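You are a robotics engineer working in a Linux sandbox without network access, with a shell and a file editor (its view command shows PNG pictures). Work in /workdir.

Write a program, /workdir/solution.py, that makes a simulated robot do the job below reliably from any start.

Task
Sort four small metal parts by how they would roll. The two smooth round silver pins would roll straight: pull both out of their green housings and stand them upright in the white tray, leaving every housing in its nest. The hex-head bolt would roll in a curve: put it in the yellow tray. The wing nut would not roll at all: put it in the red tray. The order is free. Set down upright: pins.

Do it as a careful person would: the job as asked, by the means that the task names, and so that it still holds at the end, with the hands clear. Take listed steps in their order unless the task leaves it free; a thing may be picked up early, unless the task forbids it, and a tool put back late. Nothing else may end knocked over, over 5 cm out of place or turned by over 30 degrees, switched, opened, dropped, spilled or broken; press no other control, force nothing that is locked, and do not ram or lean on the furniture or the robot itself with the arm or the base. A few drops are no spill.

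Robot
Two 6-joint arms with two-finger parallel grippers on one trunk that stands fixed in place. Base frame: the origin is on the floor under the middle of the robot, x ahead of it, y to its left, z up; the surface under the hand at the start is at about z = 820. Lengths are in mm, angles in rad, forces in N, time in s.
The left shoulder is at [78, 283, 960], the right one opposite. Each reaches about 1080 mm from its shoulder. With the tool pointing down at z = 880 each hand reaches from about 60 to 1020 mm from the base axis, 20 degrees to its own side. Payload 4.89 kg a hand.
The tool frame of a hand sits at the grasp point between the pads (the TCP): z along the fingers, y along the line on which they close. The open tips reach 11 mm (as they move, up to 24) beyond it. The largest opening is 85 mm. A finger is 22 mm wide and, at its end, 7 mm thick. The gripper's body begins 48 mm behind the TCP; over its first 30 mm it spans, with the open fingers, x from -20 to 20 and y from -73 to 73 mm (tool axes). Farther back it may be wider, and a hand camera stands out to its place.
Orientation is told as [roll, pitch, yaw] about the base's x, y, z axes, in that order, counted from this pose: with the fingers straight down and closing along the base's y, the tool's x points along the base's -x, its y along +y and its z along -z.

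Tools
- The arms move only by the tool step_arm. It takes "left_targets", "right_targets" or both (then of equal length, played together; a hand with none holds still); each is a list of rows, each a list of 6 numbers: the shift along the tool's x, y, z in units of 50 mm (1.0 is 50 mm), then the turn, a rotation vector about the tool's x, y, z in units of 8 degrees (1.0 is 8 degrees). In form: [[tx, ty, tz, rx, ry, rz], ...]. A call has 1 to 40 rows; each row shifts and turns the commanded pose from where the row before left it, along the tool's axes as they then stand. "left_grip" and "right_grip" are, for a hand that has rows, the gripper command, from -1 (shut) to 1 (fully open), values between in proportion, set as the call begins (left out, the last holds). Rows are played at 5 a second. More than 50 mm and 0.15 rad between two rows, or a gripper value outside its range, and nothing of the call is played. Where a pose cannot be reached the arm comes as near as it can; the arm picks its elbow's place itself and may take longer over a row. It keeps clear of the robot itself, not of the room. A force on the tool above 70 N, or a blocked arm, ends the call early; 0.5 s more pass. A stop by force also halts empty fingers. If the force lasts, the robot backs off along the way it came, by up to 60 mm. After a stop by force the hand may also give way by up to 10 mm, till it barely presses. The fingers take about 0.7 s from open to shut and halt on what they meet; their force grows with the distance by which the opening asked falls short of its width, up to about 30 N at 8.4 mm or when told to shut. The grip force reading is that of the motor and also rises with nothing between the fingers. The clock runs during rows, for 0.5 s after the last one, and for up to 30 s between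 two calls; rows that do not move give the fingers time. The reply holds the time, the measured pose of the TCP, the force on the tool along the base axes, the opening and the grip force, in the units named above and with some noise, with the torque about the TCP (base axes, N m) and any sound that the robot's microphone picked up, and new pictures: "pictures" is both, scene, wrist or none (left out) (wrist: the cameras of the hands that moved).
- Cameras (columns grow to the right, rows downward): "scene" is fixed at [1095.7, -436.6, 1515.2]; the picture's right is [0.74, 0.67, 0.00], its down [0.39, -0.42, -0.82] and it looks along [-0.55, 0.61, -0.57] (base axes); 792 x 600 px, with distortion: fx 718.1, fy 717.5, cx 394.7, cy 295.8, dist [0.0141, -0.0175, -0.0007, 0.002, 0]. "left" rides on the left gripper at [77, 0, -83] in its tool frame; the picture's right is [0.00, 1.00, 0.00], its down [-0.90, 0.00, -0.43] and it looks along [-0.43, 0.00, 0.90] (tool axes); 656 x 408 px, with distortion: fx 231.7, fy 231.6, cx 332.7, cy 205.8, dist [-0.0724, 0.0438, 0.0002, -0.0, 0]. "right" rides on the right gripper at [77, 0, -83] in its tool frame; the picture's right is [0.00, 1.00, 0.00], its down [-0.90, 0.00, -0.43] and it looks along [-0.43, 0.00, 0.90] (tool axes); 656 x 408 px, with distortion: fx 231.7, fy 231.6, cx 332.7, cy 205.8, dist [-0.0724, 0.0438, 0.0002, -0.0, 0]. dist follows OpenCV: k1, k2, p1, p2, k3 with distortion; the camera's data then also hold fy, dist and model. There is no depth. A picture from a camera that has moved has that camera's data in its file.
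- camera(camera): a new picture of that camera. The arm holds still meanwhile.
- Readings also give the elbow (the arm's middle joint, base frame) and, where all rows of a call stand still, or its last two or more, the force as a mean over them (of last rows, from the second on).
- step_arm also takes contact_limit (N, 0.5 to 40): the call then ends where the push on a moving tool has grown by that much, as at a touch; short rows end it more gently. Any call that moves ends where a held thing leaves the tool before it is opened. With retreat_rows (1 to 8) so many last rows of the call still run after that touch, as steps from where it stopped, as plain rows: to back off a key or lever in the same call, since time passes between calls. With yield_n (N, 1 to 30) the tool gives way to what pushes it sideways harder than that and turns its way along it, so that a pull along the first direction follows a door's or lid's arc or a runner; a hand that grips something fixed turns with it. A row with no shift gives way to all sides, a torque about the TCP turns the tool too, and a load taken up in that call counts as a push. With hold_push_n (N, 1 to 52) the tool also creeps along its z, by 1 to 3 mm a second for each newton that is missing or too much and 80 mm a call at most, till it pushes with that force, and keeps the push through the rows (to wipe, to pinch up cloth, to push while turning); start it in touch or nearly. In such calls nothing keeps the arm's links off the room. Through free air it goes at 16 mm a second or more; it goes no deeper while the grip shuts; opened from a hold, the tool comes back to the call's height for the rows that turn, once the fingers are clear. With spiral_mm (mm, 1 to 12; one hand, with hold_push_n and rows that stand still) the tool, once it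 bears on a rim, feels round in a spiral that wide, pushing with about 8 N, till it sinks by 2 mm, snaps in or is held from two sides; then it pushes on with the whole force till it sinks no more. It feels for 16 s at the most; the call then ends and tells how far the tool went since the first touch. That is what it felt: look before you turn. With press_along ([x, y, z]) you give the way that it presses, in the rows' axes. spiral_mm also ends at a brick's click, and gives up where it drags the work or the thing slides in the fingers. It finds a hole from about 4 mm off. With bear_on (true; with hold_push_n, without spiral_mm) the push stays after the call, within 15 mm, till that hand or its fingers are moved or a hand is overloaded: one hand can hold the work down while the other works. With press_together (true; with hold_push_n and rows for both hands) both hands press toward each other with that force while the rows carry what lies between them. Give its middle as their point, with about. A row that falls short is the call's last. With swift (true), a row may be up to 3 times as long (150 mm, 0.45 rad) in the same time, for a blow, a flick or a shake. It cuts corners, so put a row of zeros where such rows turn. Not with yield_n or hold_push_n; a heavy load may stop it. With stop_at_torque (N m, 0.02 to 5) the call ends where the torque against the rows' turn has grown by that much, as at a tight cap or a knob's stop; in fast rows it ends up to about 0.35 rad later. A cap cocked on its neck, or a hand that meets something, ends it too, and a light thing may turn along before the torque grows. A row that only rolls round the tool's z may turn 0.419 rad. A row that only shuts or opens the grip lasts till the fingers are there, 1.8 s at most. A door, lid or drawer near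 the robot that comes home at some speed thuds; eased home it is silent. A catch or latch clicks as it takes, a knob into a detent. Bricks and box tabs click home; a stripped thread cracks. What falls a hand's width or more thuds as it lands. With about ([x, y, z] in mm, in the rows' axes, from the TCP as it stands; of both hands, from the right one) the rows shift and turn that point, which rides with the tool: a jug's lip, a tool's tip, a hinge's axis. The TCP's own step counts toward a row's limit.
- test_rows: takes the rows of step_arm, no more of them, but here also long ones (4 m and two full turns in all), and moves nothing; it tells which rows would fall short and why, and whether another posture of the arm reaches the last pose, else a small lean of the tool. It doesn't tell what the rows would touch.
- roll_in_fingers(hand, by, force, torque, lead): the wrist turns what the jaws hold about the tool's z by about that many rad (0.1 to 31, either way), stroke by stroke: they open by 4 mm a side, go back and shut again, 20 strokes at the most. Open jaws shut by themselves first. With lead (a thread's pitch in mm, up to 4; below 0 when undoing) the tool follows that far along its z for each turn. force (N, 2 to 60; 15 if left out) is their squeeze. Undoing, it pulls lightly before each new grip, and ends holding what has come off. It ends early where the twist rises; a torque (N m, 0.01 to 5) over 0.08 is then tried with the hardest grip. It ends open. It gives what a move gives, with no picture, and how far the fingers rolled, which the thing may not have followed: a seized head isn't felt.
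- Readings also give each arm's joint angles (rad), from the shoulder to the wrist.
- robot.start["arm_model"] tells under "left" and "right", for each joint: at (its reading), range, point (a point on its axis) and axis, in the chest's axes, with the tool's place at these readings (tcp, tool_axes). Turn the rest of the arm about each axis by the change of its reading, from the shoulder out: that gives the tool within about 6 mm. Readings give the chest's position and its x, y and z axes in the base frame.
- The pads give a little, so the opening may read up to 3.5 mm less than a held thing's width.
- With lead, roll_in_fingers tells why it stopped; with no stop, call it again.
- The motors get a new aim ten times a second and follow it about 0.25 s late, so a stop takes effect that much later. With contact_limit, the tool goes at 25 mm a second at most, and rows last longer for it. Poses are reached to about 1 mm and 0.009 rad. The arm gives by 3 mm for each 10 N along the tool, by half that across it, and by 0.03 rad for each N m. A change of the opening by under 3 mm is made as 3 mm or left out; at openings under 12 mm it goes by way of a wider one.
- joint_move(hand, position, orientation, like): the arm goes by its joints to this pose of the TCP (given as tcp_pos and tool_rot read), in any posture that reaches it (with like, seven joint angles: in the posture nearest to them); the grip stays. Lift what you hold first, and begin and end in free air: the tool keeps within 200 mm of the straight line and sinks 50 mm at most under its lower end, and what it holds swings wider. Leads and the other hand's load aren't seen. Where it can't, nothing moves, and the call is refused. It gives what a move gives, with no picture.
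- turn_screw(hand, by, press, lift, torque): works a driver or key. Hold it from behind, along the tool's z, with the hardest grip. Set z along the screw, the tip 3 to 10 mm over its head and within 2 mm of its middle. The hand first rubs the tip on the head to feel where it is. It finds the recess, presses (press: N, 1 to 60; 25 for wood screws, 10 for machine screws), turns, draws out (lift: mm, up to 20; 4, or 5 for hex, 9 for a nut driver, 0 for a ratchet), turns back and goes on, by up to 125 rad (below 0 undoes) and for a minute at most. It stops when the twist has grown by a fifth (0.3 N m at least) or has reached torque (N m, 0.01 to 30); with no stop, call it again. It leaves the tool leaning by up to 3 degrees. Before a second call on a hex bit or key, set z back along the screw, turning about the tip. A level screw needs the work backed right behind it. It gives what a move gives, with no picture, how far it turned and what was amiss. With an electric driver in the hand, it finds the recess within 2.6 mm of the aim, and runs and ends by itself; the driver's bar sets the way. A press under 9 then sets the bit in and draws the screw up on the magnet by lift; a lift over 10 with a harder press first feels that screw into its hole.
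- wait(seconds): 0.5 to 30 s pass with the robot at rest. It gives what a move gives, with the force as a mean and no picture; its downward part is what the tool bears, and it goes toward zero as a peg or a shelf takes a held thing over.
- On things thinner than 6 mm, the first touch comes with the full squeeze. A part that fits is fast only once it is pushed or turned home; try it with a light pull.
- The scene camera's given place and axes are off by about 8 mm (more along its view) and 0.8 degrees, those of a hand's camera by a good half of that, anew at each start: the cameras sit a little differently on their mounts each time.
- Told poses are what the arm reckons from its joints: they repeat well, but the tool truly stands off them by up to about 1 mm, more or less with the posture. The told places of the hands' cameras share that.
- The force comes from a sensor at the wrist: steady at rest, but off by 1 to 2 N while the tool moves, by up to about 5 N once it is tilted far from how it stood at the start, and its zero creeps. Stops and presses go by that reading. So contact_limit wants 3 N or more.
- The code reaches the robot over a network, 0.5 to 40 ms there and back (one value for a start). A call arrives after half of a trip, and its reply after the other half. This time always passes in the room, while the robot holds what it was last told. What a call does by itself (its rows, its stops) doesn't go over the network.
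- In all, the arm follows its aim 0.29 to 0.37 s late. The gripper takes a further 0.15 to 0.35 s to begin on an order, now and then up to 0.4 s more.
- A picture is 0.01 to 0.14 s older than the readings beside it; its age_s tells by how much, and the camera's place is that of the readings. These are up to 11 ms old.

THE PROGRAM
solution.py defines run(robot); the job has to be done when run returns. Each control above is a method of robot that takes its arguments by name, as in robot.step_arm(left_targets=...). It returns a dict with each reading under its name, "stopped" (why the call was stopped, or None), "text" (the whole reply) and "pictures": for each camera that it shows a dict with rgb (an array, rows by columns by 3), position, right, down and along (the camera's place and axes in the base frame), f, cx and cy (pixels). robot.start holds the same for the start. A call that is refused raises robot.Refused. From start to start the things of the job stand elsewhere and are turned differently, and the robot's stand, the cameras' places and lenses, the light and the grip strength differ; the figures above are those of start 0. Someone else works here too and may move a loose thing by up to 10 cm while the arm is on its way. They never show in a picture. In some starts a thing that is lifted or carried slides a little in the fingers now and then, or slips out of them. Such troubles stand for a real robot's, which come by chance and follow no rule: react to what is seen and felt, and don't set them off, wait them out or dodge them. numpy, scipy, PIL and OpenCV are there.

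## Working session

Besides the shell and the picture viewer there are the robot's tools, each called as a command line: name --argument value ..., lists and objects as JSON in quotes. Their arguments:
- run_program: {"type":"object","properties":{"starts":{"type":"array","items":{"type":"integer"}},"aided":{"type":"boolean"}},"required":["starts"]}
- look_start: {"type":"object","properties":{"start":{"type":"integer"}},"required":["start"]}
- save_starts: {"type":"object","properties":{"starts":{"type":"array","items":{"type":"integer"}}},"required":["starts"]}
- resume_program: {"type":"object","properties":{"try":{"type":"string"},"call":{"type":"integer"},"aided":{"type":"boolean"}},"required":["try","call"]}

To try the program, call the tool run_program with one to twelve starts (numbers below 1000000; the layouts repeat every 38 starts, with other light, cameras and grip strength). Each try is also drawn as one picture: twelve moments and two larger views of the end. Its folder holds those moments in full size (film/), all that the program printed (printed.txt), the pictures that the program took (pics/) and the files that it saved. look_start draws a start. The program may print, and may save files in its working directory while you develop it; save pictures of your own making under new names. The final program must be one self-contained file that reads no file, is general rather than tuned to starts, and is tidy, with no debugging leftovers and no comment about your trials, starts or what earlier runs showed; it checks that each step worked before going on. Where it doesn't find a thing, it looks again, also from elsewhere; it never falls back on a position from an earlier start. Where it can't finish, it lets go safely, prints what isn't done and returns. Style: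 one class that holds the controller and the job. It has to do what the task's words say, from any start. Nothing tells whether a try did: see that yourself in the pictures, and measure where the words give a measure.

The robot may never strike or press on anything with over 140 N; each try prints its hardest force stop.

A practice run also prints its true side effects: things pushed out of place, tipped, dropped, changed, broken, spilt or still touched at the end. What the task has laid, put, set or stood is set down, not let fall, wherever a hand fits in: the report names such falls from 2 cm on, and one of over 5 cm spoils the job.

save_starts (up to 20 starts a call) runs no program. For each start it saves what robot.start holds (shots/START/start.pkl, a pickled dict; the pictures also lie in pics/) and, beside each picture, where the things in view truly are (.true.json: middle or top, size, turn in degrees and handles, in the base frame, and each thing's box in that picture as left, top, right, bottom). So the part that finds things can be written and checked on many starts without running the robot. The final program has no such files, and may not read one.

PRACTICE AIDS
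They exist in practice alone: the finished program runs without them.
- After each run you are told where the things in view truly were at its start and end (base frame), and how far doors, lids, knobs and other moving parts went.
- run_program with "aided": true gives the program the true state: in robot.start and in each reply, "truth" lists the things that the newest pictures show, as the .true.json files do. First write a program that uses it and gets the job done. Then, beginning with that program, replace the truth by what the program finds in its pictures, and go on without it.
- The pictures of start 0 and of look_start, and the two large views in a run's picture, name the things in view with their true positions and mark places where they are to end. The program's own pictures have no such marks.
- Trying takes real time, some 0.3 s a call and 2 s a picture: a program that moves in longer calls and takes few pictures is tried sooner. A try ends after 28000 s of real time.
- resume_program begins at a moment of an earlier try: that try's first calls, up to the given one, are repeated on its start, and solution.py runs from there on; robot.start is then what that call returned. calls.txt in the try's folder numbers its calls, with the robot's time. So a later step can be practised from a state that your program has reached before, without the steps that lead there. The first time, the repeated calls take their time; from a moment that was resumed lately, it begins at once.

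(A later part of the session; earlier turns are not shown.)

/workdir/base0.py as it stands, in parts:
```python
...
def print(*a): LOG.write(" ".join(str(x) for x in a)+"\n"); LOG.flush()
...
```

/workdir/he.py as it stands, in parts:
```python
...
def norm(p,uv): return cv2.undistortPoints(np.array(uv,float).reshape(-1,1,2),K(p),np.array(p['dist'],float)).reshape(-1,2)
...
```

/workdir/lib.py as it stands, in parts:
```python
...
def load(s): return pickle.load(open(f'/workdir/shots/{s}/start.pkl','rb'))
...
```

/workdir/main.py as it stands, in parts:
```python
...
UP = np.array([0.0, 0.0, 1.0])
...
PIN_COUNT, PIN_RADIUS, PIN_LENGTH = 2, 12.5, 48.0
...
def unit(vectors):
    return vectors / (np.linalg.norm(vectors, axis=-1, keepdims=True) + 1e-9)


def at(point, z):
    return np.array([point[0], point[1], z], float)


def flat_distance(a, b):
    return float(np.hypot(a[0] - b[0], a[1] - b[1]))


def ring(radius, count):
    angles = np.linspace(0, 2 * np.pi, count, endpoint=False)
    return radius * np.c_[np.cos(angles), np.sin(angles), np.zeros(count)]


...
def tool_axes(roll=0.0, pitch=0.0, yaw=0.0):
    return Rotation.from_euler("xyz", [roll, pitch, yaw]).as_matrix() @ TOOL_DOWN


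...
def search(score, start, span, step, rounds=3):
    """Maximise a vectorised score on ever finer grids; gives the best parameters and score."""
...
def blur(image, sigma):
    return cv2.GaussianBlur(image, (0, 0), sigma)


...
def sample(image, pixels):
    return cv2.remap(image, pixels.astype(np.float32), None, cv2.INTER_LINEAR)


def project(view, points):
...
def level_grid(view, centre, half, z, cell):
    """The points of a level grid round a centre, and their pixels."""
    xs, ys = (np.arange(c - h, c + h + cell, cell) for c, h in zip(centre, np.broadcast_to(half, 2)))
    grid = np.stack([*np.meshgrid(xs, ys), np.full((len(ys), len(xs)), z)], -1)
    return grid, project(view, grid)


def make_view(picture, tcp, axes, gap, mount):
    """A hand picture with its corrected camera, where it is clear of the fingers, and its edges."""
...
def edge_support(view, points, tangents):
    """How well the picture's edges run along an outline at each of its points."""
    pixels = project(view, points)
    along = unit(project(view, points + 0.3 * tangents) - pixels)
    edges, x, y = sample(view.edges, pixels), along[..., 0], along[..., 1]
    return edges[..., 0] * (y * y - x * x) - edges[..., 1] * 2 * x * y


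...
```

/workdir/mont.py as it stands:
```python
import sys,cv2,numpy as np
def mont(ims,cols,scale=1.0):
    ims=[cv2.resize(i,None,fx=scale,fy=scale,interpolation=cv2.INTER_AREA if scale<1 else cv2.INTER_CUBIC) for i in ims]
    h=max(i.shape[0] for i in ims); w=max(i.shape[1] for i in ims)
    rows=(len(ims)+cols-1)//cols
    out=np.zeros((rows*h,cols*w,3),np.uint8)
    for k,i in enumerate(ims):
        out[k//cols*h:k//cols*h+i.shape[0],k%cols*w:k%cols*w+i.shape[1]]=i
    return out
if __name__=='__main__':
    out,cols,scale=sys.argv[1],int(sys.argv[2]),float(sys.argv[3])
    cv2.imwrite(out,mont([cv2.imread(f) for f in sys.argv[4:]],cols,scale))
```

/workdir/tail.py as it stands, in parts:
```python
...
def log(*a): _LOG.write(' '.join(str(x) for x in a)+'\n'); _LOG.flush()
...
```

run_program --starts '[40,41,42,44,46,51,53,56]' --aided true

```text
start 40: the program ran to its end; ended at 69 s after 50 calls; force stops 0; side effects: short pin tipped; short pin tipped; short aluminium pin was let fall 3 cm into its place; short aluminium pin was let fall 2 cm into its place; picture: runs/007_start40/film.png
truly, at the start (base frame, mm): short aluminium pin middle [871.0, 179.0, 911.0], turned -90.0 degrees; pass tray top [590.0, 55.0, 822.0], turned -90.0 degrees; short aluminium pin middle [972.0, 179.0, 911.0], turned -90.0 degrees; bolt middle [424.0, -40.0, 829.0], turned 80.0 degrees; hold tray middle [590.0, 195.0, 837.0], turned -90.0 degrees; wing nut middle [375.0, -45.0, 830.0], turned -118.0 degrees; reject tray middle [590.0, -85.0, 837.0], turned -90.0 degrees; inspect button middle [555.0, 312.0, 880.0], slid to -0.0 (shut 0.0, open 4.0); recipe dial middle [555.0, 367.0, 880.0], turned to -45.0 degrees (shut -45.0, open 45.0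); beacon switch middle [555.0, 422.0, 880.0], turned to 90.0 degrees (shut 0.0, open 90.0); camera switch middle [555.0, 475.0, 880.0], turned to 90.0 degrees (shut 0.0, open 90.0); pin block middle [585.0, -225.0, 832.0], turned 0.0 degrees; bearing housing middle [772.0, 179.0, 897.0], turned -91.0 degrees; pass tray middle [590.0, 55.0, 837.0], turned -90.0 degrees; laptop power plug middle [540.0, -347.0, 865.0], turned 90.0 degrees; bearing housing middle [772.0, -86.0, 898.0], turned -91.0 degrees
truly, at the end (base frame, mm): short aluminium pin middle [823.0, 133.0, 902.0], turned 114.0 degrees; pass tray top [590.0, 55.0, 822.0], turned -90.0 degrees; short aluminium pin middle [809.0, 185.0, 903.0], turned -162.0 degrees; bolt middle [424.0, -40.0, 829.0], turned 80.0 degrees; hold tray middle [590.0, 195.0, 837.0], turned -90.0 degrees; wing nut middle [375.0, -45.0, 830.0], turned -118.0 degrees; reject tray middle [590.0, -85.0, 837.0], turned -90.0 degrees; bearing housing middle [772.0, 19.0, 897.0], turned -90.0 degrees; bearing housing middle [871.0, 19.0, 897.0], turned -90.0 degrees; bearing housing middle [772.0, -86.0, 898.0], turned -91.0 degrees; bearing housing middle [871.0, -86.0, 898.0], turned -90.0 degrees; bearing housing middle [772.0, 99.0, 897.0], turned -90.0 degrees; bearing housing middle [871.0, 99.0, 897.0], turned -89.0 degrees; bearing housing middle [772.0, -168.0, 898.0], turned -90.0 degrees; bearing housing middle [871.0, -168.0, 898.0], turned -90.0 degrees; bearing housing middle [972.0, 19.0, 897.0], turned -90.0 degrees
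truly, parts that move: inspect button slides from 0 (shut) to 4 (open) mm: -0 at the start, -0 to -0 on the way, -0 at the end; recipe dial turns from -45 (shut) to 45 (open) degrees: -45 at the start, -45 to -45 on the way, -45 at the end; beacon switch turns from 0 (shut) to 90 (open) degrees: 90 at the start, 90 to 90 on the way, 90 at the end; camera switch turns from 0 (shut) to 90 (open) degrees: 90 at the start, 90 to 90 on the way, 90 at the end

start 41: the program ran to its end; ended at 66 s after 49 calls; force stops 0; side effects: short pin tipped; short pin was dropped, not set down; short aluminium pin was let fall 9 cm into its place; picture: runs/007_start41/film.png
truly, at the start (base frame, mm): short aluminium pin middle [871.0, 179.0, 911.0], turned -90.0 degrees; pass tray top [590.0, 55.0, 822.0], turned -90.0 degrees; short aluminium pin middle [972.0, 179.0, 911.0], turned -90.0 degrees; bolt middle [411.0, 221.0, 829.0], turned 112.0 degrees; hold tray middle [590.0, 195.0, 837.0], turned -90.0 degrees; wing nut middle [348.0, -23.0, 830.0], turned 110.0 degrees; reject tray middle [590.0, -85.0, 837.0], turned -90.0 degrees; recipe dial middle [555.0, 367.0, 880.0], turned to -45.0 degrees (shut -45.0, open 45.0); beacon switch middle [555.0, 422.0, 880.0], turned to 90.0 degrees (shut 0.0, open 90.0); inspect button middle [555.0, 312.0, 880.0], slid to -0.0 (shut 0.0, open 4.0); camera switch middle [555.0, 475.0, 880.0], turned to 90.0 degrees (shut 0.0, open 90.0); bearing housing middle [772.0, 179.0, 897.0], turned -91.0 degrees; bearing housing middle [906.0, 424.0, 891.0], turned -85.0 degrees; pin block middle [585.0, -225.0, 832.0], turned 0.0 degrees; bearing housing middle [772.0, 99.0, 897.0], turned -90.0 degrees; laptop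 power plug middle [540.0, -347.0, 865.0], turned 90.0 degrees
truly, at the end (base frame, mm): short aluminium pin middle [829.0, 124.0, 904.0], turned -106.0 degrees; pass tray top [590.0, 55.0, 822.0], turned -90.0 degrees; short aluminium pin middle [643.0, 94.0, 848.0], turned -91.0 degrees; bolt middle [411.0, 221.0, 829.0], turned 112.0 degrees; hold tray middle [590.0, 195.0, 837.0], turned -90.0 degrees; wing nut middle [348.0, -23.0, 830.0], turned 110.0 degrees; reject tray middle [590.0, -85.0, 837.0], turned -90.0 degrees; bearing housing middle [772.0, 19.0, 897.0], turned -90.0 degrees; bearing housing middle [871.0, 19.0, 897.0], turned -90.0 degrees; bearing housing middle [772.0, -86.0, 898.0], turned -91.0 degrees; bearing housing middle [871.0, -86.0, 898.0], turned -90.0 degrees; bearing housing middle [772.0, 99.0, 897.0], turned -90.0 degrees; bearing housing middle [872.0, 98.0, 897.0], turned -90.0 degrees; bearing housing middle [772.0, -168.0, 898.0], turned -90.0 degrees; bearing housing middle [871.0, -168.0, 898.0], turned -90.0 degrees; bearing housing middle [972.0, 19.0, 897.0], turned -90.0 degrees
truly, parts that move: recipe dial turns from -45 (shut) to 45 (open) degrees: -45 at the start, -45 to -45 on the way, -45 at the end; beacon switch turns from 0 (shut) to 90 (open) degrees: 90 at the start, 90 to 90 on the way, 90 at the end; inspect button slides from 0 (shut) to 4 (open) mm: -0 at the start, -0 to -0 on the way, -0 at the end; camera switch turns from 0 (shut) to 90 (open) degrees: 90 at the start, 90 to 90 on the way, 90 at the end

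start 42: the program ran to its end; ended at 67 s after 51 calls; force stops 0; side effects: short pin tipped; short pin was dropped, not set down; short aluminium pin was let fall 8 cm into its place; picture: runs/007_start42/film.png
truly, at the start (base frame, mm): short aluminium pin middle [871.0, 129.0, 911.0], turned -90.0 degrees; pass tray top [590.0, 5.0, 822.0], turned -90.0 degrees; short aluminium pin middle [972.0, 129.0, 911.0], turned -90.0 degrees; bolt middle [422.0, 217.0, 829.0], turned 77.0 degrees; hold tray middle [590.0, 145.0, 837.0], turned -90.0 degrees; wing nut middle [406.0, -18.0, 830.0], turned 120.0 degrees; reject tray middle [590.0, -135.0, 837.0], turned -90.0 degrees; recipe dial middle [555.0, 317.0, 880.0], turned to -45.0 degrees (shut -45.0, open 45.0); inspect button middle [555.0, 262.0, 880.0], slid to -0.0 (shut 0.0, open 4.0); beacon switch middle [555.0, 372.0, 880.0], turned to 90.0 degrees (shut 0.0, open 90.0); pin block middle [585.0, -275.0, 832.0], turned 0.0 degrees; laptop power plug middle [540.0, -397.0, 865.0], turned 90.0 degrees; camera switch middle [555.0, 425.0, 880.0], turned to 90.0 degrees (shut 0.0, open 90.0); bearing housing middle [772.0, -218.0, 898.0], turned -90.0 degrees; bearing housing middle [772.0, -136.0, 898.0], turned -91.0 degrees; bearing housing middle [772.0, -298.0, 898.0], turned -90.0 degrees
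truly, at the end (base frame, mm): short aluminium pin middle [608.0, 29.0, 848.0], turned -85.0 degrees; pass tray top [585.0, 5.0, 822.0], turned -88.0 degrees; short aluminium pin middle [707.0, -3.0, 833.0], turned -4.0 degrees; bolt middle [422.0, 217.0, 829.0], turned 77.0 degrees; hold tray middle [590.0, 145.0, 837.0], turned -90.0 degrees; wing nut middle [406.0, -18.0, 830.0], turned 120.0 degrees; reject tray middle [590.0, -135.0, 837.0], turned -90.0 degrees; bearing housing middle [772.0, -31.0, 897.0], turned -90.0 degrees; bearing housing middle [871.0, -32.0, 897.0], turned -90.0 degrees; bearing housing middle [772.0, -136.0, 898.0], turned -91.0 degrees; bearing housing middle [871.0, -136.0, 898.0], turned -90.0 degrees; bearing housing middle [771.0, 48.0, 897.0], turned -90.0 degrees; bearing housing middle [871.0, 49.0, 897.0], turned -90.0 degrees; bearing housing middle [772.0, -218.0, 898.0], turned -90.0 degrees; bearing housing middle [972.0, -31.0, 897.0], turned -90.0 degrees; bearing housing middle [871.0, -218.0, 898.0], turned -90.0 degrees
truly, parts that move: recipe dial turns from -45 (shut) to 45 (open) degrees: -45 at the start, -45 to -45 on the way, -45 at the end; inspect button slides from 0 (shut) to 4 (open) mm: -0 at the start, -0 to -0 on the way, -0 at the end; beacon switch turns from 0 (shut) to 90 (open) degrees: 90 at the start, 90 to 90 on the way, 90 at the end; camera switch turns from 0 (shut) to 90 (open) degrees: 90 at the start, 90 to 90 on the way, 90 at the end

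start 44: the program ran to its end; ended at 69 s after 50 calls; force stops 0; side effects: short pin tipped; short pin tipped; short aluminium pin was let fall 4 cm into its place; short aluminium pin was let fall 4 cm into its place; picture: runs/007_start44/film.png
truly, at the start (base frame, mm): short aluminium pin middle [871.0, 129.0, 911.0], turned -90.0 degrees; pass tray top [590.0, 5.0, 822.0], turned -90.0 degrees; short aluminium pin middle [972.0, 129.0, 911.0], turned -90.0 degrees; bolt middle [370.0, 57.0, 829.0], turned 88.0 degrees; hold tray middle [608.0, 167.0, 839.0], turned -90.0 degrees; wing nut middle [430.0, -103.0, 830.0], turned 19.0 degrees; reject tray middle [590.0, -135.0, 837.0], turned -90.0 degrees; inspect button middle [555.0, 262.0, 880.0], slid to -0.0 (shut 0.0, open 4.0); recipe dial middle [555.0, 317.0, 880.0], turned to -45.0 degrees (shut -45.0, open 45.0); pin block middle [585.0, -275.0, 832.0], turned 0.0 degrees; laptop power plug middle [540.0, -397.0, 865.0], turned 90.0 degrees; beacon switch middle [555.0, 372.0, 880.0], turned to 90.0 degrees (shut 0.0, open 90.0); bearing housing middle [772.0, -218.0, 898.0], turned -90.0 degrees; bearing housing middle [772.0, -136.0, 898.0], turned -91.0 degrees; bearing housing middle [772.0, -298.0, 898.0], turned -90.0 degrees; camera switch middle [555.0, 425.0, 880.0], turned to 90.0 degrees (shut 0.0, open 90.0)
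truly, at the end (base frame, mm): short aluminium pin middle [823.0, 77.0, 903.0], turned 115.0 degrees; pass tray top [590.0, 5.0, 822.0], turned -90.0 degrees; short aluminium pin middle [841.0, 125.0, 902.0], turned -176.0 degrees; bolt middle [370.0, 57.0, 829.0], turned 88.0 degrees; hold tray middle [608.0, 167.0, 839.0], turned -90.0 degrees; wing nut middle [430.0, -103.0, 830.0], turned 19.0 degrees; reject tray middle [590.0, -135.0, 837.0], turned -90.0 degrees; bearing housing middle [772.0, -31.0, 897.0], turned -90.0 degrees; bearing housing middle [871.0, -32.0, 897.0], turned -90.0 degrees; bearing housing middle [772.0, -136.0, 898.0], turned -91.0 degrees; bearing housing middle [871.0, -136.0, 898.0], turned -90.0 degrees; bearing housing middle [772.0, 48.0, 897.0], turned -90.0 degrees; bearing housing middle [871.0, 49.0, 897.0], turned -90.0 degrees; bearing housing middle [772.0, -218.0, 898.0], turned -90.0 degrees; bearing housing middle [871.0, -218.0, 898.0], turned -90.0 degrees; bearing housing middle [972.0, -31.0, 897.0], turned -90.0 degrees
truly, parts that move: inspect button slides from 0 (shut) to 4 (open) mm: -0 at the start, -0 to -0 on the way, -0 at the end; recipe dial turns from -45 (shut) to 45 (open) degrees: -45 at the start, -45 to -45 on the way, -45 at the end; beacon switch turns from 0 (shut) to 90 (open) degrees: 90 at the start, 90 to 90 on the way, 90 at the end; camera switch turns from 0 (shut) to 90 (open) degrees: 90 at the start, 90 to 90 on the way, 90 at the end

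start 46: the program ran to its end; ended at 71 s after 50 calls; force stops 0; side effects: short pin tipped; short pin tipped; short pin was dropped, not set down; short pin was dropped, not set down; short aluminium pin was let fall 9 cm into its place; picture: runs/007_start46/film.png
truly, at the start (base frame, mm): short aluminium pin middle [871.0, 129.0, 911.0], turned -90.0 degrees; pass tray top [590.0, 5.0, 822.0], turned -90.0 degrees; short aluminium pin middle [972.0, 129.0, 911.0], turned -90.0 degrees; bolt middle [405.0, 173.0, 829.0], turned 9.0 degrees; hold tray middle [590.0, 145.0, 837.0], turned -90.0 degrees; wing nut middle [404.0, -52.0, 830.0], turned 130.0 degrees; reject tray middle [617.0, -136.0, 837.0], turned -89.0 degrees; recipe dial middle [555.0, 317.0, 880.0], turned to -45.0 degrees (shut -45.0, open 45.0); inspect button middle [555.0, 262.0, 880.0], slid to -0.0 (shut 0.0, open 4.0); beacon switch middle [555.0, 372.0, 880.0], turned to 90.0 degrees (shut 0.0, open 90.0); camera switch middle [555.0, 425.0, 880.0], turned to 90.0 degrees (shut 0.0, open 90.0); pin block middle [585.0, -275.0, 832.0], turned 0.0 degrees; pass tray middle [590.0, 5.0, 837.0], turned -90.0 degrees; laptop power plug middle [540.0, -397.0, 865.0], turned 90.0 degrees; bearing housing middle [772.0, -136.0, 898.0], turned -91.0 degrees; bearing housing middle [772.0, -218.0, 898.0], turned -90.0 degrees
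truly, at the end (base frame, mm): short aluminium pin middle [581.0, -22.0, 837.0], turned -94.0 degrees; pass tray top [590.0, 11.0, 822.0], turned -87.0 degrees; short aluminium pin middle [713.0, 112.0, 833.0], turned 4.0 degrees; bolt middle [405.0, 173.0, 829.0], turned 9.0 degrees; hold tray middle [588.0, 146.0, 837.0], turned -90.0 degrees; wing nut middle [404.0, -52.0, 830.0], turned 130.0 degrees; reject tray middle [617.0, -136.0, 837.0], turned -89.0 degrees; bearing housing middle [772.0, -31.0, 897.0], turned -90.0 degrees; bearing housing middle [871.0, -31.0, 897.0], turned -90.0 degrees; bearing housing middle [772.0, -136.0, 898.0], turned -91.0 degrees; bearing housing middle [871.0, -136.0, 898.0], turned -90.0 degrees; bearing housing middle [772.0, 49.0, 897.0], turned -90.0 degrees; bearing housing middle [871.0, 49.0, 897.0], turned -90.0 degrees; bearing housing middle [772.0, -218.0, 898.0], turned -90.0 degrees; bearing housing middle [871.0, -218.0, 898.0], turned -90.0 degrees; bearing housing middle [972.0, -31.0, 897.0], turned -90.0 degrees
truly, parts that move: recipe dial turns from -45 (shut) to 45 (open) degrees: -45 at the start, -45 to -45 on the way, -45 at the end; inspect button slides from 0 (shut) to 4 (open) mm: -0 at the start, -0 to -0 on the way, -0 at the end; beacon switch turns from 0 (shut) to 90 (open) degrees: 90 at the start, 90 to 90 on the way, 90 at the end; camera switch turns from 0 (shut) to 90 (open) degrees: 90 at the start, 90 to 90 on the way, 90 at the end

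start 51: the program ran to its end; ended at 68 s after 48 calls; force stops 0; side effects: short pin tipped; short aluminium pin was let fall 4 cm into its place; picture: runs/007_start51/film.png
truly, at the start (base frame, mm): short aluminium pin middle [871.0, 229.0, 911.0], turned -90.0 degrees; pass tray top [590.0, 105.0, 822.0], turned -90.0 degrees; short aluminium pin middle [972.0, 229.0, 911.0], turned -90.0 degrees; bolt middle [353.0, 208.0, 829.0], turned -33.0 degrees; hold tray middle [590.0, 245.0, 837.0], turned -90.0 degrees; wing nut middle [398.0, 46.0, 830.0], turned -112.0 degrees; reject tray middle [590.0, -35.0, 837.0], turned -90.0 degrees; beacon switch middle [555.0, 472.0, 880.0], turned to 90.0 degrees (shut 0.0, open 90.0); camera switch middle [555.0, 525.0, 880.0], turned to 90.0 degrees (shut 0.0, open 90.0); recipe dial middle [555.0, 417.0, 880.0], turned to -45.0 degrees (shut -45.0, open 45.0); inspect button middle [555.0, 362.0, 880.0], slid to -0.0 (shut 0.0, open 4.0); pin block middle [585.0, -175.0, 832.0], turned 0.0 degrees; laptop power plug middle [540.0, -297.0, 865.0], turned 90.0 degrees; pass tray middle [590.0, 105.0, 837.0], turned -90.0 degrees; bearing housing middle [772.0, -36.0, 898.0], turned -91.0 degrees; bearing housing middle [772.0, -118.0, 898.0], turned -90.0 degrees
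truly, at the end (base frame, mm): short aluminium pin middle [816.0, 161.0, 903.0], turned 42.0 degrees; pass tray top [590.0, 105.0, 822.0], turned -90.0 degrees; short aluminium pin middle [972.0, 230.0, 911.0], turned -94.0 degrees; bolt middle [353.0, 208.0, 829.0], turned -33.0 degrees; hold tray middle [590.0, 245.0, 837.0], turned -90.0 degrees; wing nut middle [398.0, 46.0, 830.0], turned -112.0 degrees; reject tray middle [590.0, -35.0, 837.0], turned -90.0 degrees; bearing housing middle [772.0, 69.0, 897.0], turned -90.0 degrees; bearing housing middle [871.0, 68.0, 897.0], turned -90.0 degrees; bearing housing middle [772.0, -36.0, 898.0], turned -91.0 degrees; bearing housing middle [871.0, -36.0, 898.0], turned -90.0 degrees; bearing housing middle [772.0, 148.0, 897.0], turned -90.0 degrees; bearing housing middle [873.0, 148.0, 897.0], turned -90.0 degrees; bearing housing middle [772.0, -118.0, 898.0], turned -90.0 degrees; bearing housing middle [871.0, -118.0, 898.0], turned -90.0 degrees; bearing housing middle [972.0, 69.0, 897.0], turned -90.0 degrees
truly, parts that move: beacon switch turns from 0 (shut) to 90 (open) degrees: 90 at the start, 90 to 90 on the way, 90 at the end; camera switch turns from 0 (shut) to 90 (open) degrees: 90 at the start, 90 to 90 on the way, 90 at the end; recipe dial turns from -45 (shut) to 45 (open) degrees: -45 at the start, -45 to -45 on the way, -45 at the end; inspect button slides from 0 (shut) to 4 (open) mm: -0 at the start, -0 to -0 on the way, -0 at the end

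start 53: the program ran to its end; ended at 69 s after 50 calls; force stops 0; side effects: short pin tipped; short pin was dropped, not set down; short pin was dropped, not set down; short aluminium pin was let fall 9 cm into its place; picture: runs/007_start53/film.png
truly, at the start (base frame, mm): short aluminium pin middle [871.0, 79.0, 911.0], turned -90.0 degrees; pass tray top [590.0, -45.0, 822.0], turned -90.0 degrees; short aluminium pin middle [972.0, 79.0, 911.0], turned -90.0 degrees; bolt middle [328.0, 44.0, 829.0], turned 32.0 degrees; hold tray middle [590.0, 95.0, 837.0], turned -90.0 degrees; wing nut middle [450.0, -138.0, 830.0], turned -179.0 degrees; reject tray middle [590.0, -185.0, 837.0], turned -90.0 degrees; inspect button middle [555.0, 212.0, 880.0], slid to -0.0 (shut 0.0, open 4.0); recipe dial middle [555.0, 267.0, 880.0], turned to -45.0 degrees (shut -45.0, open 45.0); beacon switch middle [555.0, 322.0, 880.0], turned to 90.0 degrees (shut 0.0, open 90.0); camera switch middle [555.0, 375.0, 880.0], turned to 90.0 degrees (shut 0.0, open 90.0); bearing housing middle [772.0, 79.0, 897.0], turned -91.0 degrees; pass tray middle [590.0, -45.0, 837.0], turned -90.0 degrees; bearing housing middle [772.0, -1.0, 897.0], turned -90.0 degrees; bearing housing middle [871.0, 79.0, 897.0], turned -90.0 degrees; bearing housing middle [772.0, -81.0, 897.0], turned -90.0 degrees
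truly, at the end (base frame, mm): short aluminium pin middle [626.0, 0.0, 848.0], turned -60.0 degrees; pass tray top [590.0, -35.0, 822.0], turned -86.0 degrees; short aluminium pin middle [514.0, 127.0, 836.0], turned 176.0 degrees; bolt middle [328.0, 44.0, 829.0], turned 32.0 degrees; hold tray middle [589.0, 97.0, 837.0], turned -89.0 degrees; wing nut middle [450.0, -138.0, 830.0], turned -179.0 degrees; reject tray middle [590.0, -185.0, 837.0], turned -90.0 degrees; bearing housing middle [772.0, -81.0, 897.0], turned -90.0 degrees; bearing housing middle [871.0, -81.0, 897.0], turned -90.0 degrees; bearing housing middle [772.0, -186.0, 898.0], turned -91.0 degrees; bearing housing middle [871.0, -186.0, 898.0], turned -90.0 degrees; bearing housing middle [772.0, -2.0, 897.0], turned -90.0 degrees; bearing housing middle [871.0, -1.0, 897.0], turned -90.0 degrees; bearing housing middle [772.0, -268.0, 898.0], turned -90.0 degrees; bearing housing middle [972.0, -81.0, 897.0], turned -90.0 degrees; bearing housing middle [871.0, -268.0, 898.0], turned -90.0 degrees
truly, parts that move: inspect button slides from 0 (shut) to 4 (open) mm: -0 at the start, -0 to -0 on the way, -0 at the end; recipe dial turns from -45 (shut) to 45 (open) degrees: -45 at the start, -45 to -45 on the way, -45 at the end; beacon switch turns from 0 (shut) to 90 (open) degrees: 90 at the start, 90 to 90 on the way, 90 at the end; camera switch turns from 0 (shut) to 90 (open) degrees: 90 at the start, 90 to 90 on the way, 90 at the end

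start 56: the program ran to its end; ended at 67 s after 48 calls; force stops 0; side effects: short aluminium pin was let fall 2 cm into its place; picture: runs/007_start56/film.png
truly, at the start (base frame, mm): short aluminium pin middle [921.0, 179.0, 911.0], turned -90.0 degrees; pass tray top [640.0, 55.0, 822.0], turned -90.0 degrees; short aluminium pin middle [1022.0, 179.0, 911.0], turned -90.0 degrees; bolt middle [495.0, 174.0, 829.0], turned 110.0 degrees; hold tray middle [640.0, 195.0, 837.0], turned -90.0 degrees; wing nut middle [444.0, -69.0, 830.0], turned 4.0 degrees; reject tray middle [640.0, -85.0, 837.0], turned -90.0 degrees; beacon switch middle [605.0, 422.0, 880.0], turned to 90.0 degrees (shut 0.0, open 90.0); recipe dial middle [605.0, 367.0, 880.0], turned to -45.0 degrees (shut -45.0, open 45.0); camera switch middle [605.0, 475.0, 880.0], turned to 90.0 degrees (shut 0.0, open 90.0); inspect button middle [605.0, 312.0, 880.0], slid to -0.0 (shut 0.0, open 4.0); laptop power plug middle [590.0, -347.0, 865.0], turned 90.0 degrees; pin block middle [635.0, -225.0, 832.0], turned 0.0 degrees; bearing housing middle [822.0, 179.0, 897.0], turned -91.0 degrees; pass tray middle [640.0, 55.0, 837.0], turned -90.0 degrees
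truly, at the end (base frame, mm): short aluminium pin middle [921.0, 180.0, 911.0], turned -96.0 degrees; pass tray top [640.0, 55.0, 822.0], turned -90.0 degrees; short aluminium pin middle [910.0, 150.0, 917.0], turned -59.0 degrees; bolt middle [495.0, 174.0, 829.0], turned 110.0 degrees; hold tray middle [640.0, 195.0, 837.0], turned -90.0 degrees; wing nut middle [444.0, -69.0, 830.0], turned 4.0 degrees; reject tray middle [640.0, -85.0, 837.0], turned -90.0 degrees; bearing housing middle [822.0, 19.0, 897.0], turned -90.0 degrees; bearing housing middle [921.0, 19.0, 897.0], turned -90.0 degrees; bearing housing middle [822.0, -86.0, 898.0], turned -91.0 degrees; bearing housing middle [921.0, -86.0, 898.0], turned -90.0 degrees; bearing housing middle [822.0, 99.0, 897.0], turned -90.0 degrees; bearing housing middle [921.0, 99.0, 897.0], turned -90.0 degrees; bearing housing middle [822.0, -168.0, 898.0], turned -90.0 degrees; bearing housing middle [921.0, -168.0, 898.0], turned -90.0 degrees; bearing housing middle [1022.0, 19.0, 897.0], turned -90.0 degrees
truly, parts that move: beacon switch turns from 0 (shut) to 90 (open) degrees: 90 at the start, 90 to 90 on the way, 90 at the end; recipe dial turns from -45 (shut) to 45 (open) degrees: -45 at the start, -45 to -45 on the way, -45 at the end; camera switch turns from 0 (shut) to 90 (open) degrees: 90 at the start, 90 to 90 on the way, 90 at the end; inspect button slides from 0 (shut) to 4 (open) mm: -0 at the start, -0 to -0 on the way, -0 at the end
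```

```bash
cd /workdir && grep -h DROP runs/007_*/log.txt | cut -c1-170; cat > t11.py <<'E'
import pickle,glob,cv2,numpy as np
from main import *
from mont import mont
def runs(pat):
    for f in sorted(glob.glob(f'/workdir/runs/{pat}/log.pkl')):
        L=pickle.load(open(f,'rb'))
        for l in L: l['pic']['rgb']=cv2.imdecode(l['pic']['rgb'],1); l['run']=f.split('/')[-2]
        yield L
def V(l): return make_view(l['pic'],np.array(l['tcp']),tool_axes(*l['rot']),l['gap'],l['M'])
if __name__=='__main__':
    ims=[]
    for L in runs('007_*'):
        S=[l for l in L if l['tag'].endswith('look_from') and 'rack_views' in l['tag'] or 'listcomp' in l['tag']]
        P={tuple(t['centre']) for l in S[-4:] for t in l['truth'] if 'alum' in t['name']}
        for c in sorted(P):
            c=np.array(c); vs=[V(l) for l in S[-4:]]
            v=min(vs,key=lambda v:flat_distance(v.eye,c-[25,10,0])+500*(1-sample(v.clear,project(v,c+ring(20,8)[None])).min()))
            g,px=level_grid(v,c,65,c[2],0.55); ims.append(sample(v.rgb,px)[::-1,:,::-1].astype(np.uint8))
    cv2.imwrite('v/m1.png',mont(ims,6,1))
E
python t11.py
```

```text
DROP 0 0.05 rack [869.6 101.7] [([823.0, 132.0, 903.0], 114.0, 90), ([972.0, 179.0, 911.0], -90.0, 0)]
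DROP 1 0.3 rack [869.6 101.7] [([823.0, 133.0, 902.0], 114.0, 90), ([809.0, 185.0, 903.0], -162.0, 90)]
DROP real the fingers are empty
DROP 1 0.67 rack [867.  102.2] [([829.0, 124.0, 904.0], -106.0, 87), ([643.0, 94.0, 848.0], -91.0, 0)]
DROP 0 0.63 rack [873.4  50.3] [([610.0, 28.0, 848.0], -85.0, 0), ([972.0, 129.0, 911.0], -90.0, 0)]
DROP 1 0.43 rack [873.4  50.3] [([608.0, 29.0, 848.0], -85.0, 0), ([707.0, -3.0, 833.0], -4.0, 90)]
DROP 0 0.1 rack [872.7  49.7] [([821.0, 83.0, 903.0], 114.0, 90), ([972.0, 129.0, 911.0], -90.0, 0)]
DROP 1 0.38 rack [872.7  49.7] [([823.0, 77.0, 903.0], 115.0, 90), ([841.0, 125.0, 902.0], -176.0, 90)]
DROP 0 0.69 rack [871.8  49.1] [([581.0, -22.0, 837.0], -94.0, 90), ([972.0, 129.0, 911.0], -90.0, 0)]
DROP 1 0.64 rack [871.8  49.1] [([581.0, -22.0, 837.0], -94.0, 90), ([713.0, 112.0, 833.0], 4.0, 90)]
DROP 0 0.21 rack [872.1 148. ] [([816.0, 161.0, 903.0], 42.0, 90), ([972.0, 229.0, 911.0], -90.0, 0)]
DROP real the fingers are empty
DROP 0 0.68 rack [869.6   2.2] [([626.0, 0.0, 848.0], -60.0, 0), ([972.0, 79.0, 911.0], -90.0, 0)]
DROP 1 0.5 rack [869.6   2.2] [([626.0, 0.0, 848.0], -60.0, 0), ([514.0, 127.0, 836.0], 176.0, 90)]
DROP real the fingers are empty
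DROP 1 0.27 rack [922.3  97.7] [([921.0, 180.0, 911.0], -96.0, 0), ([910.0, 150.0, 917.0], -59.0, 3)]Traceback (most recent call last):
  File "/workdir/t11.py", line 19, in <module>
    cv2.imwrite('v/m1.png',mont(ims,6,1))
                           ~~~~^^^^^^^^^
  File "/workdir/mont.py", line 4, in mont
    h=max(i.shape[0] for i in ims); w=max(i.shape[1] for i in ims)
ValueError: max() iterable argument is empty
```

View /workdir/v/m1.png

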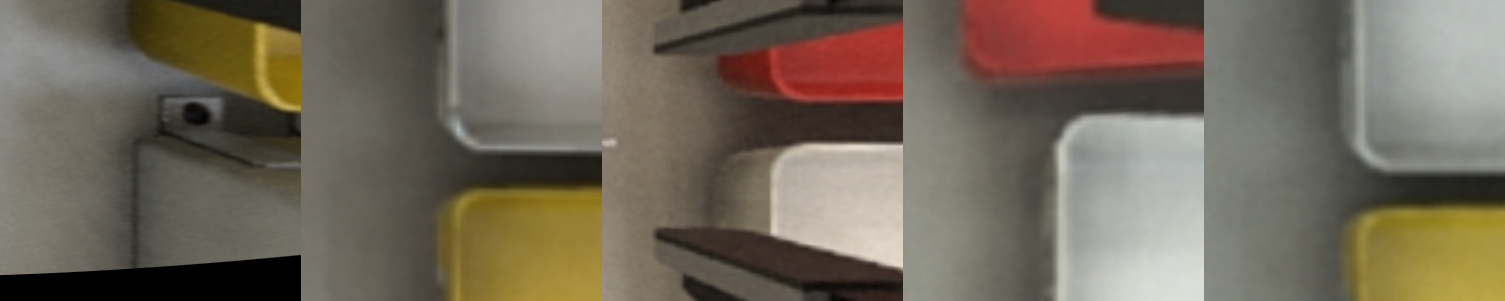

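```bash
cd /workdir && sed -i "s/S=\[l for l in L if .*/S=[l for l in L if l['tag'].startswith('look_from')]/" t11.py && python t11.py
```

```text
(no output)
```

View /workdir/v/m1.png

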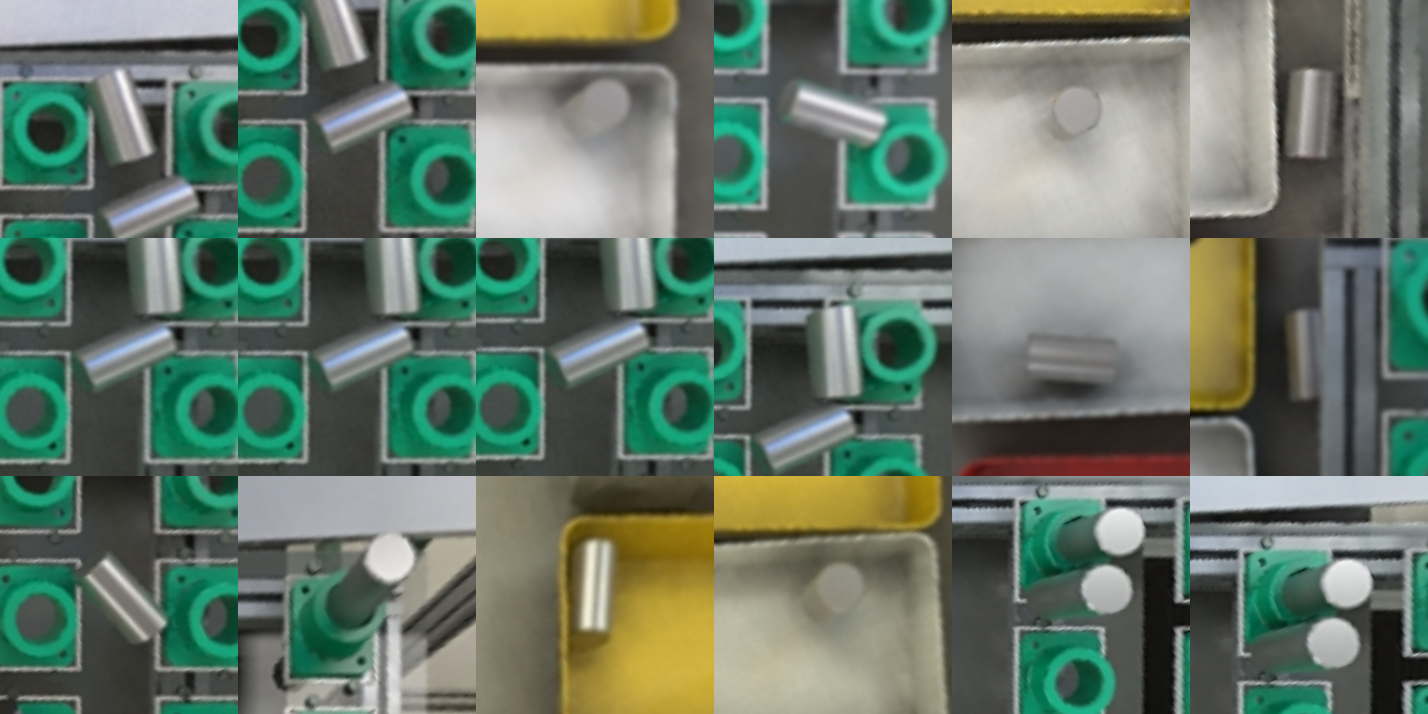

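```bash
cd /workdir && cat > vis4.py <<'E'
from main import *
def changed_places(before, after, centre, half):
    """Where things have changed between two like sets of views, most changed first."""
    levels=(834.0,850.0,903.0,918.0); maps=[]
    for z in levels:
        total=weight=0.0
        for old,new in zip(before,after):
            grid,pixels=level_grid(new,centre,half,z,2.0); old_pixels=project(old,grid)
            seen=sample(new.clear,pixels)*sample(old.clear,old_pixels)
            a,b=(np.log(sample(blur(v.rgb,1.0),p)+30) for v,p in((old,old_pixels),(new,pixels)))
            step=b-a; step-=np.median(step[seen>0.99],0)
            total=total+np.tanh(np.abs(step).mean(2)/0.15)*seen; weight=weight+seen
        maps.append(blur(total,3.0)/(blur(weight,3.0)+0.3))
    best=np.max(maps,0); places=[]
    for _ in range(8):
        _,value,_,(c,r)=cv2.minMaxLoc(best)
        places.append((value,at(grid[r,c],levels[np.argmax([m[r,c] for m in maps])])))
        cv2.circle(best,(c,r),16,0.0,-1)
    return places
def pin_outline(eye,centres,axes):
    c,a=centres[:,None],axes[:,None]
    to_eye=eye-c
    a=a*np.where((a*to_eye).sum(-1,keepdims=True)<0,-1,1)
    side=unit(np.cross(a,to_eye+1e-3)); front=np.cross(side,a)
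    near=np.linspace(0,2*np.pi,16,endpoint=False)[:,None]; far=np.linspace(0.3,np.pi-0.3,6)[:,None]
    along=np.linspace(-21,21,8)[:,None]
    P=[c+a*s*PIN_LENGTH/2+PIN_RADIUS*(side*np.cos(t)+front*np.sin(t)) for s,t in((1,near),(-1,far))]
    T=[front*np.cos(t)-side*np.sin(t) for t in(near,far)]
    for s in(-1,1): P.append(c+a*along+s*PIN_RADIUS*side); T.append(a+0*along)
    return np.concatenate(P,1),np.concatenate(T,1)
def pin_support(views,centres,axes):
    total=weight=0.0
    for view in views:
        points,tangents=pin_outline(view.eye,centres,axes)
        total=total+edge_support(view,points,tangents).mean(1)
        weight=weight+sample(view.clear,project(view,points)).mean(1)
    return total/(weight+0.2)
def directions(count):
    k=np.arange(count); z=k/(count-1.0); a=k*2.39996
    return np.c_[np.sqrt(1-z*z)*np.cos(a),np.sqrt(1-z*z)*np.sin(a),z]
def fit_pin(views,guess):
    views=[v for v in views if sample(v.clear,project(v,guess+ring(15,8)[None])).mean()>0.6]
    views=sorted(views,key=lambda v:np.linalg.norm(v.eye-guess))[:3]
    if not views: return guess,UP,0.0
    soft=[SimpleNamespace(**{**vars(v),'edges':blur(v.edges,1.3)}) for v in views]
    lying=ring(1,24)[:12]
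    axes=np.vstack([lying,UP,*(ring(np.cos(e),n)+np.sin(e)*UP for e,n in((0.25,24),(0.55,20),(0.9,14),(1.25,8)))])
    fits=[]
    for axis in axes:
        c,v=search(lambda c:pin_support(soft,c,np.broadcast_to(axis,c.shape)),guess,[16,16,10],[4,4,5],1)
        fits.append((v,c,axis))
    out=[]
    for _,c,axis in sorted(fits,key=lambda f:-f[0])[:8]:
        across=np.linalg.svd(axis[None])[2][1:]
        p,v=search(lambda p:pin_support(views,p[:,:3],unit(axis+p[:,3:]@across)),[*c,0,0],[2,2,6,.12,.12],[2,2,3,.12,.12],4)
        out.append((p[:3],unit(axis+p[3:]@across),v))
    return max(out,key=lambda f:f[2])
E
cat > t12.py <<'E'
from t11 import *
from vis4 import *
import time
np.set_printoptions(precision=0,suppress=True)
for L in runs('007_*'):
    S=[l for l in L if l['tag'].startswith('look_from')][-12:]; rack=S[-1]['rack']
    ref=[V(l) for l in S[:4]]
    for k in (8,):
        vs=[V(l) for l in S[k:k+4]]
        P=[t for t in S[k+2]['truth'] if 'alum' in t['name']]; t0=time.time()
        pl=changed_places(ref,vs,rack[:2]+[-140,0],(330,240)); o=''
        for val,g in pl[:6]:
            if val<0.15: break
            c,a,s=fit_pin(vs,g); t=min(P,key=lambda t:np.linalg.norm(c-t['centre'])); e=c-t['centre']
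            y,ti=np.radians(t['yaw']-90),np.radians(t['tilt']); ta=np.array([np.cos(y)*np.sin(ti),np.sin(y)*np.sin(ti),np.cos(ti)])
            o+=' | %.2f %.2f '%(val,s)+('%s %.0f'%(e,np.degrees(np.arccos(abs(ta@a)))) if np.linalg.norm(e)<30 else 'x%s'%(g-[*rack[:2],0]))
        print(L[0]['run'][9:],o,'%.0fs'%(time.time()-t0))
E
python t12.py
```

```text
40  | 0.87 0.45 [ 1.  1. -2.] 3 | 0.86 0.59 x[  2.  78. 918.] | 0.83 0.74 x[108.  80. 903.] | 0.80 0.58 [-27.   4.  -9.] 72 | 0.74 0.38 x[-30.  76. 850.] | 0.70 0.38 [  8.   4. -12.] 28 28s
41  | 0.86 0.46 [-1.  3. -3.] 7 | 0.86 0.57 x[ 10.  84. 903.] | 0.85 0.69 [-1.  4. -2.] 2 | 0.83 0.74 x[110.  84. 903.] | 0.81 0.49 x[-18.  14. 903.] | 0.78 0.58 [17.  9. -2.] 40 28s
42  | 0.86 0.52 x[ -2.  80. 918.] | 0.84 0.72 [ 2.  3. -5.] 1 | 0.83 0.74 x[106.  84. 903.] | 0.77 0.47 [ 1.  3. -2.] 3 | 0.77 0.53 [16.  8.  1.] 40 | 0.69 0.55 [  7.   4. -16.] 8 25s
44  | 0.89 0.56 x[-24.  68. 903.] | 0.88 0.33 x[ -6. 100. 850.] | 0.86 0.48 [ 2.  2. -2.] 2 | 0.83 0.71 x[106.  84. 903.] | 0.77 0.41 x[ 18. 122. 834.] | 0.75 0.56 x[ 10.  72. 903.] 28s
46  | 0.86 0.55 x[  0.  80. 918.] | 0.84 0.53 [ -8.   0. -12.] 77 | 0.83 0.72 x[106.  84. 903.] | 0.82 0.50 [-0. -0. -3.] 3 | 0.81 0.46 [-1.  2. -3.] 8 | 0.80 0.50 x[-204. -108.  834.] 23s
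51  | 0.86 0.56 x[  6.  84. 903.] | 0.86 0.46 [ 1. -1. -2.] 3 | 0.66 0.39 x[-30.   2. 903.] | 0.63 0.39 x[ 68. 106. 850.] | 0.61 0.39 x[ 22.  10. 850.] | 0.59 0.54 x[-22.  68. 918.] 30s
53  | 0.86 0.56 x[  6.  82. 903.] | 0.85 0.56 [-2.  0. -2.] 2 | 0.85 0.62 [ 4.  7. -5.] 17 | 0.84 0.55 [-4. -4.  5.] 5 | 0.84 0.56 [12.  4. -3.] 32 | 0.83 0.74 x[106.  80. 903.] 22s
56  | 0.85 0.69 [ 3.  1. -2.] 3 | 0.84 0.68 x[108.  86. 903.] | 0.66 0.58 x[ 80.  70. 918.] | 0.64 0.56 [14.  4.  2.] 25 | 0.61 0.40 x[ 52.  86. 850.] | 0.57 0.51 x[144.  84. 903.] 23s
```

```bash
cd /workdir && cat > t13.py <<'E'
from t11 import *
ims=[]
for L in list(runs('007_start4[026]')):
    S=[l for l in L if l['tag'].startswith('look_from')][-12:]; rack=S[-1]['rack']
    for k in (1,2):
        old,new=V(S[k]),V(S[8+k])
        grid,px=level_grid(new,rack[:2]+[-110,0],(260,170),900,1.0); opx=project(old,grid)
        a,b=(np.log(sample(blur(v.rgb,1.0),p)+30) for v,p in((old,opx),(new,px)))
        seen=sample(new.clear,px); st=b-a; m=np.median(st[seen>.99],0); st-=m; print(m.round(3),(new.eye-old.eye).round(1))
        ims.append(np.clip(128+st*300*seen[...,None],0,255)[::-1,:,::-1].astype(np.uint8))
cv2.imwrite('v/m1.png',mont(ims,3,1))
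E
python t13.py
```

```text
[0.023 0.023 0.022] [-0.4  0.3  0.2]
[0.058 0.06  0.06 ] [-0.5 -0.2  0.7]
[0.11  0.11  0.107] [ 0.8 -0.3  0.5]
[0.01  0.012 0.012] [-1.1  1.1 -0.7]
[-0.033 -0.034 -0.032] [-0.5 -0.6  0.4]
[-0.013 -0.012 -0.012] [-0.3  1.1  0.3]
```

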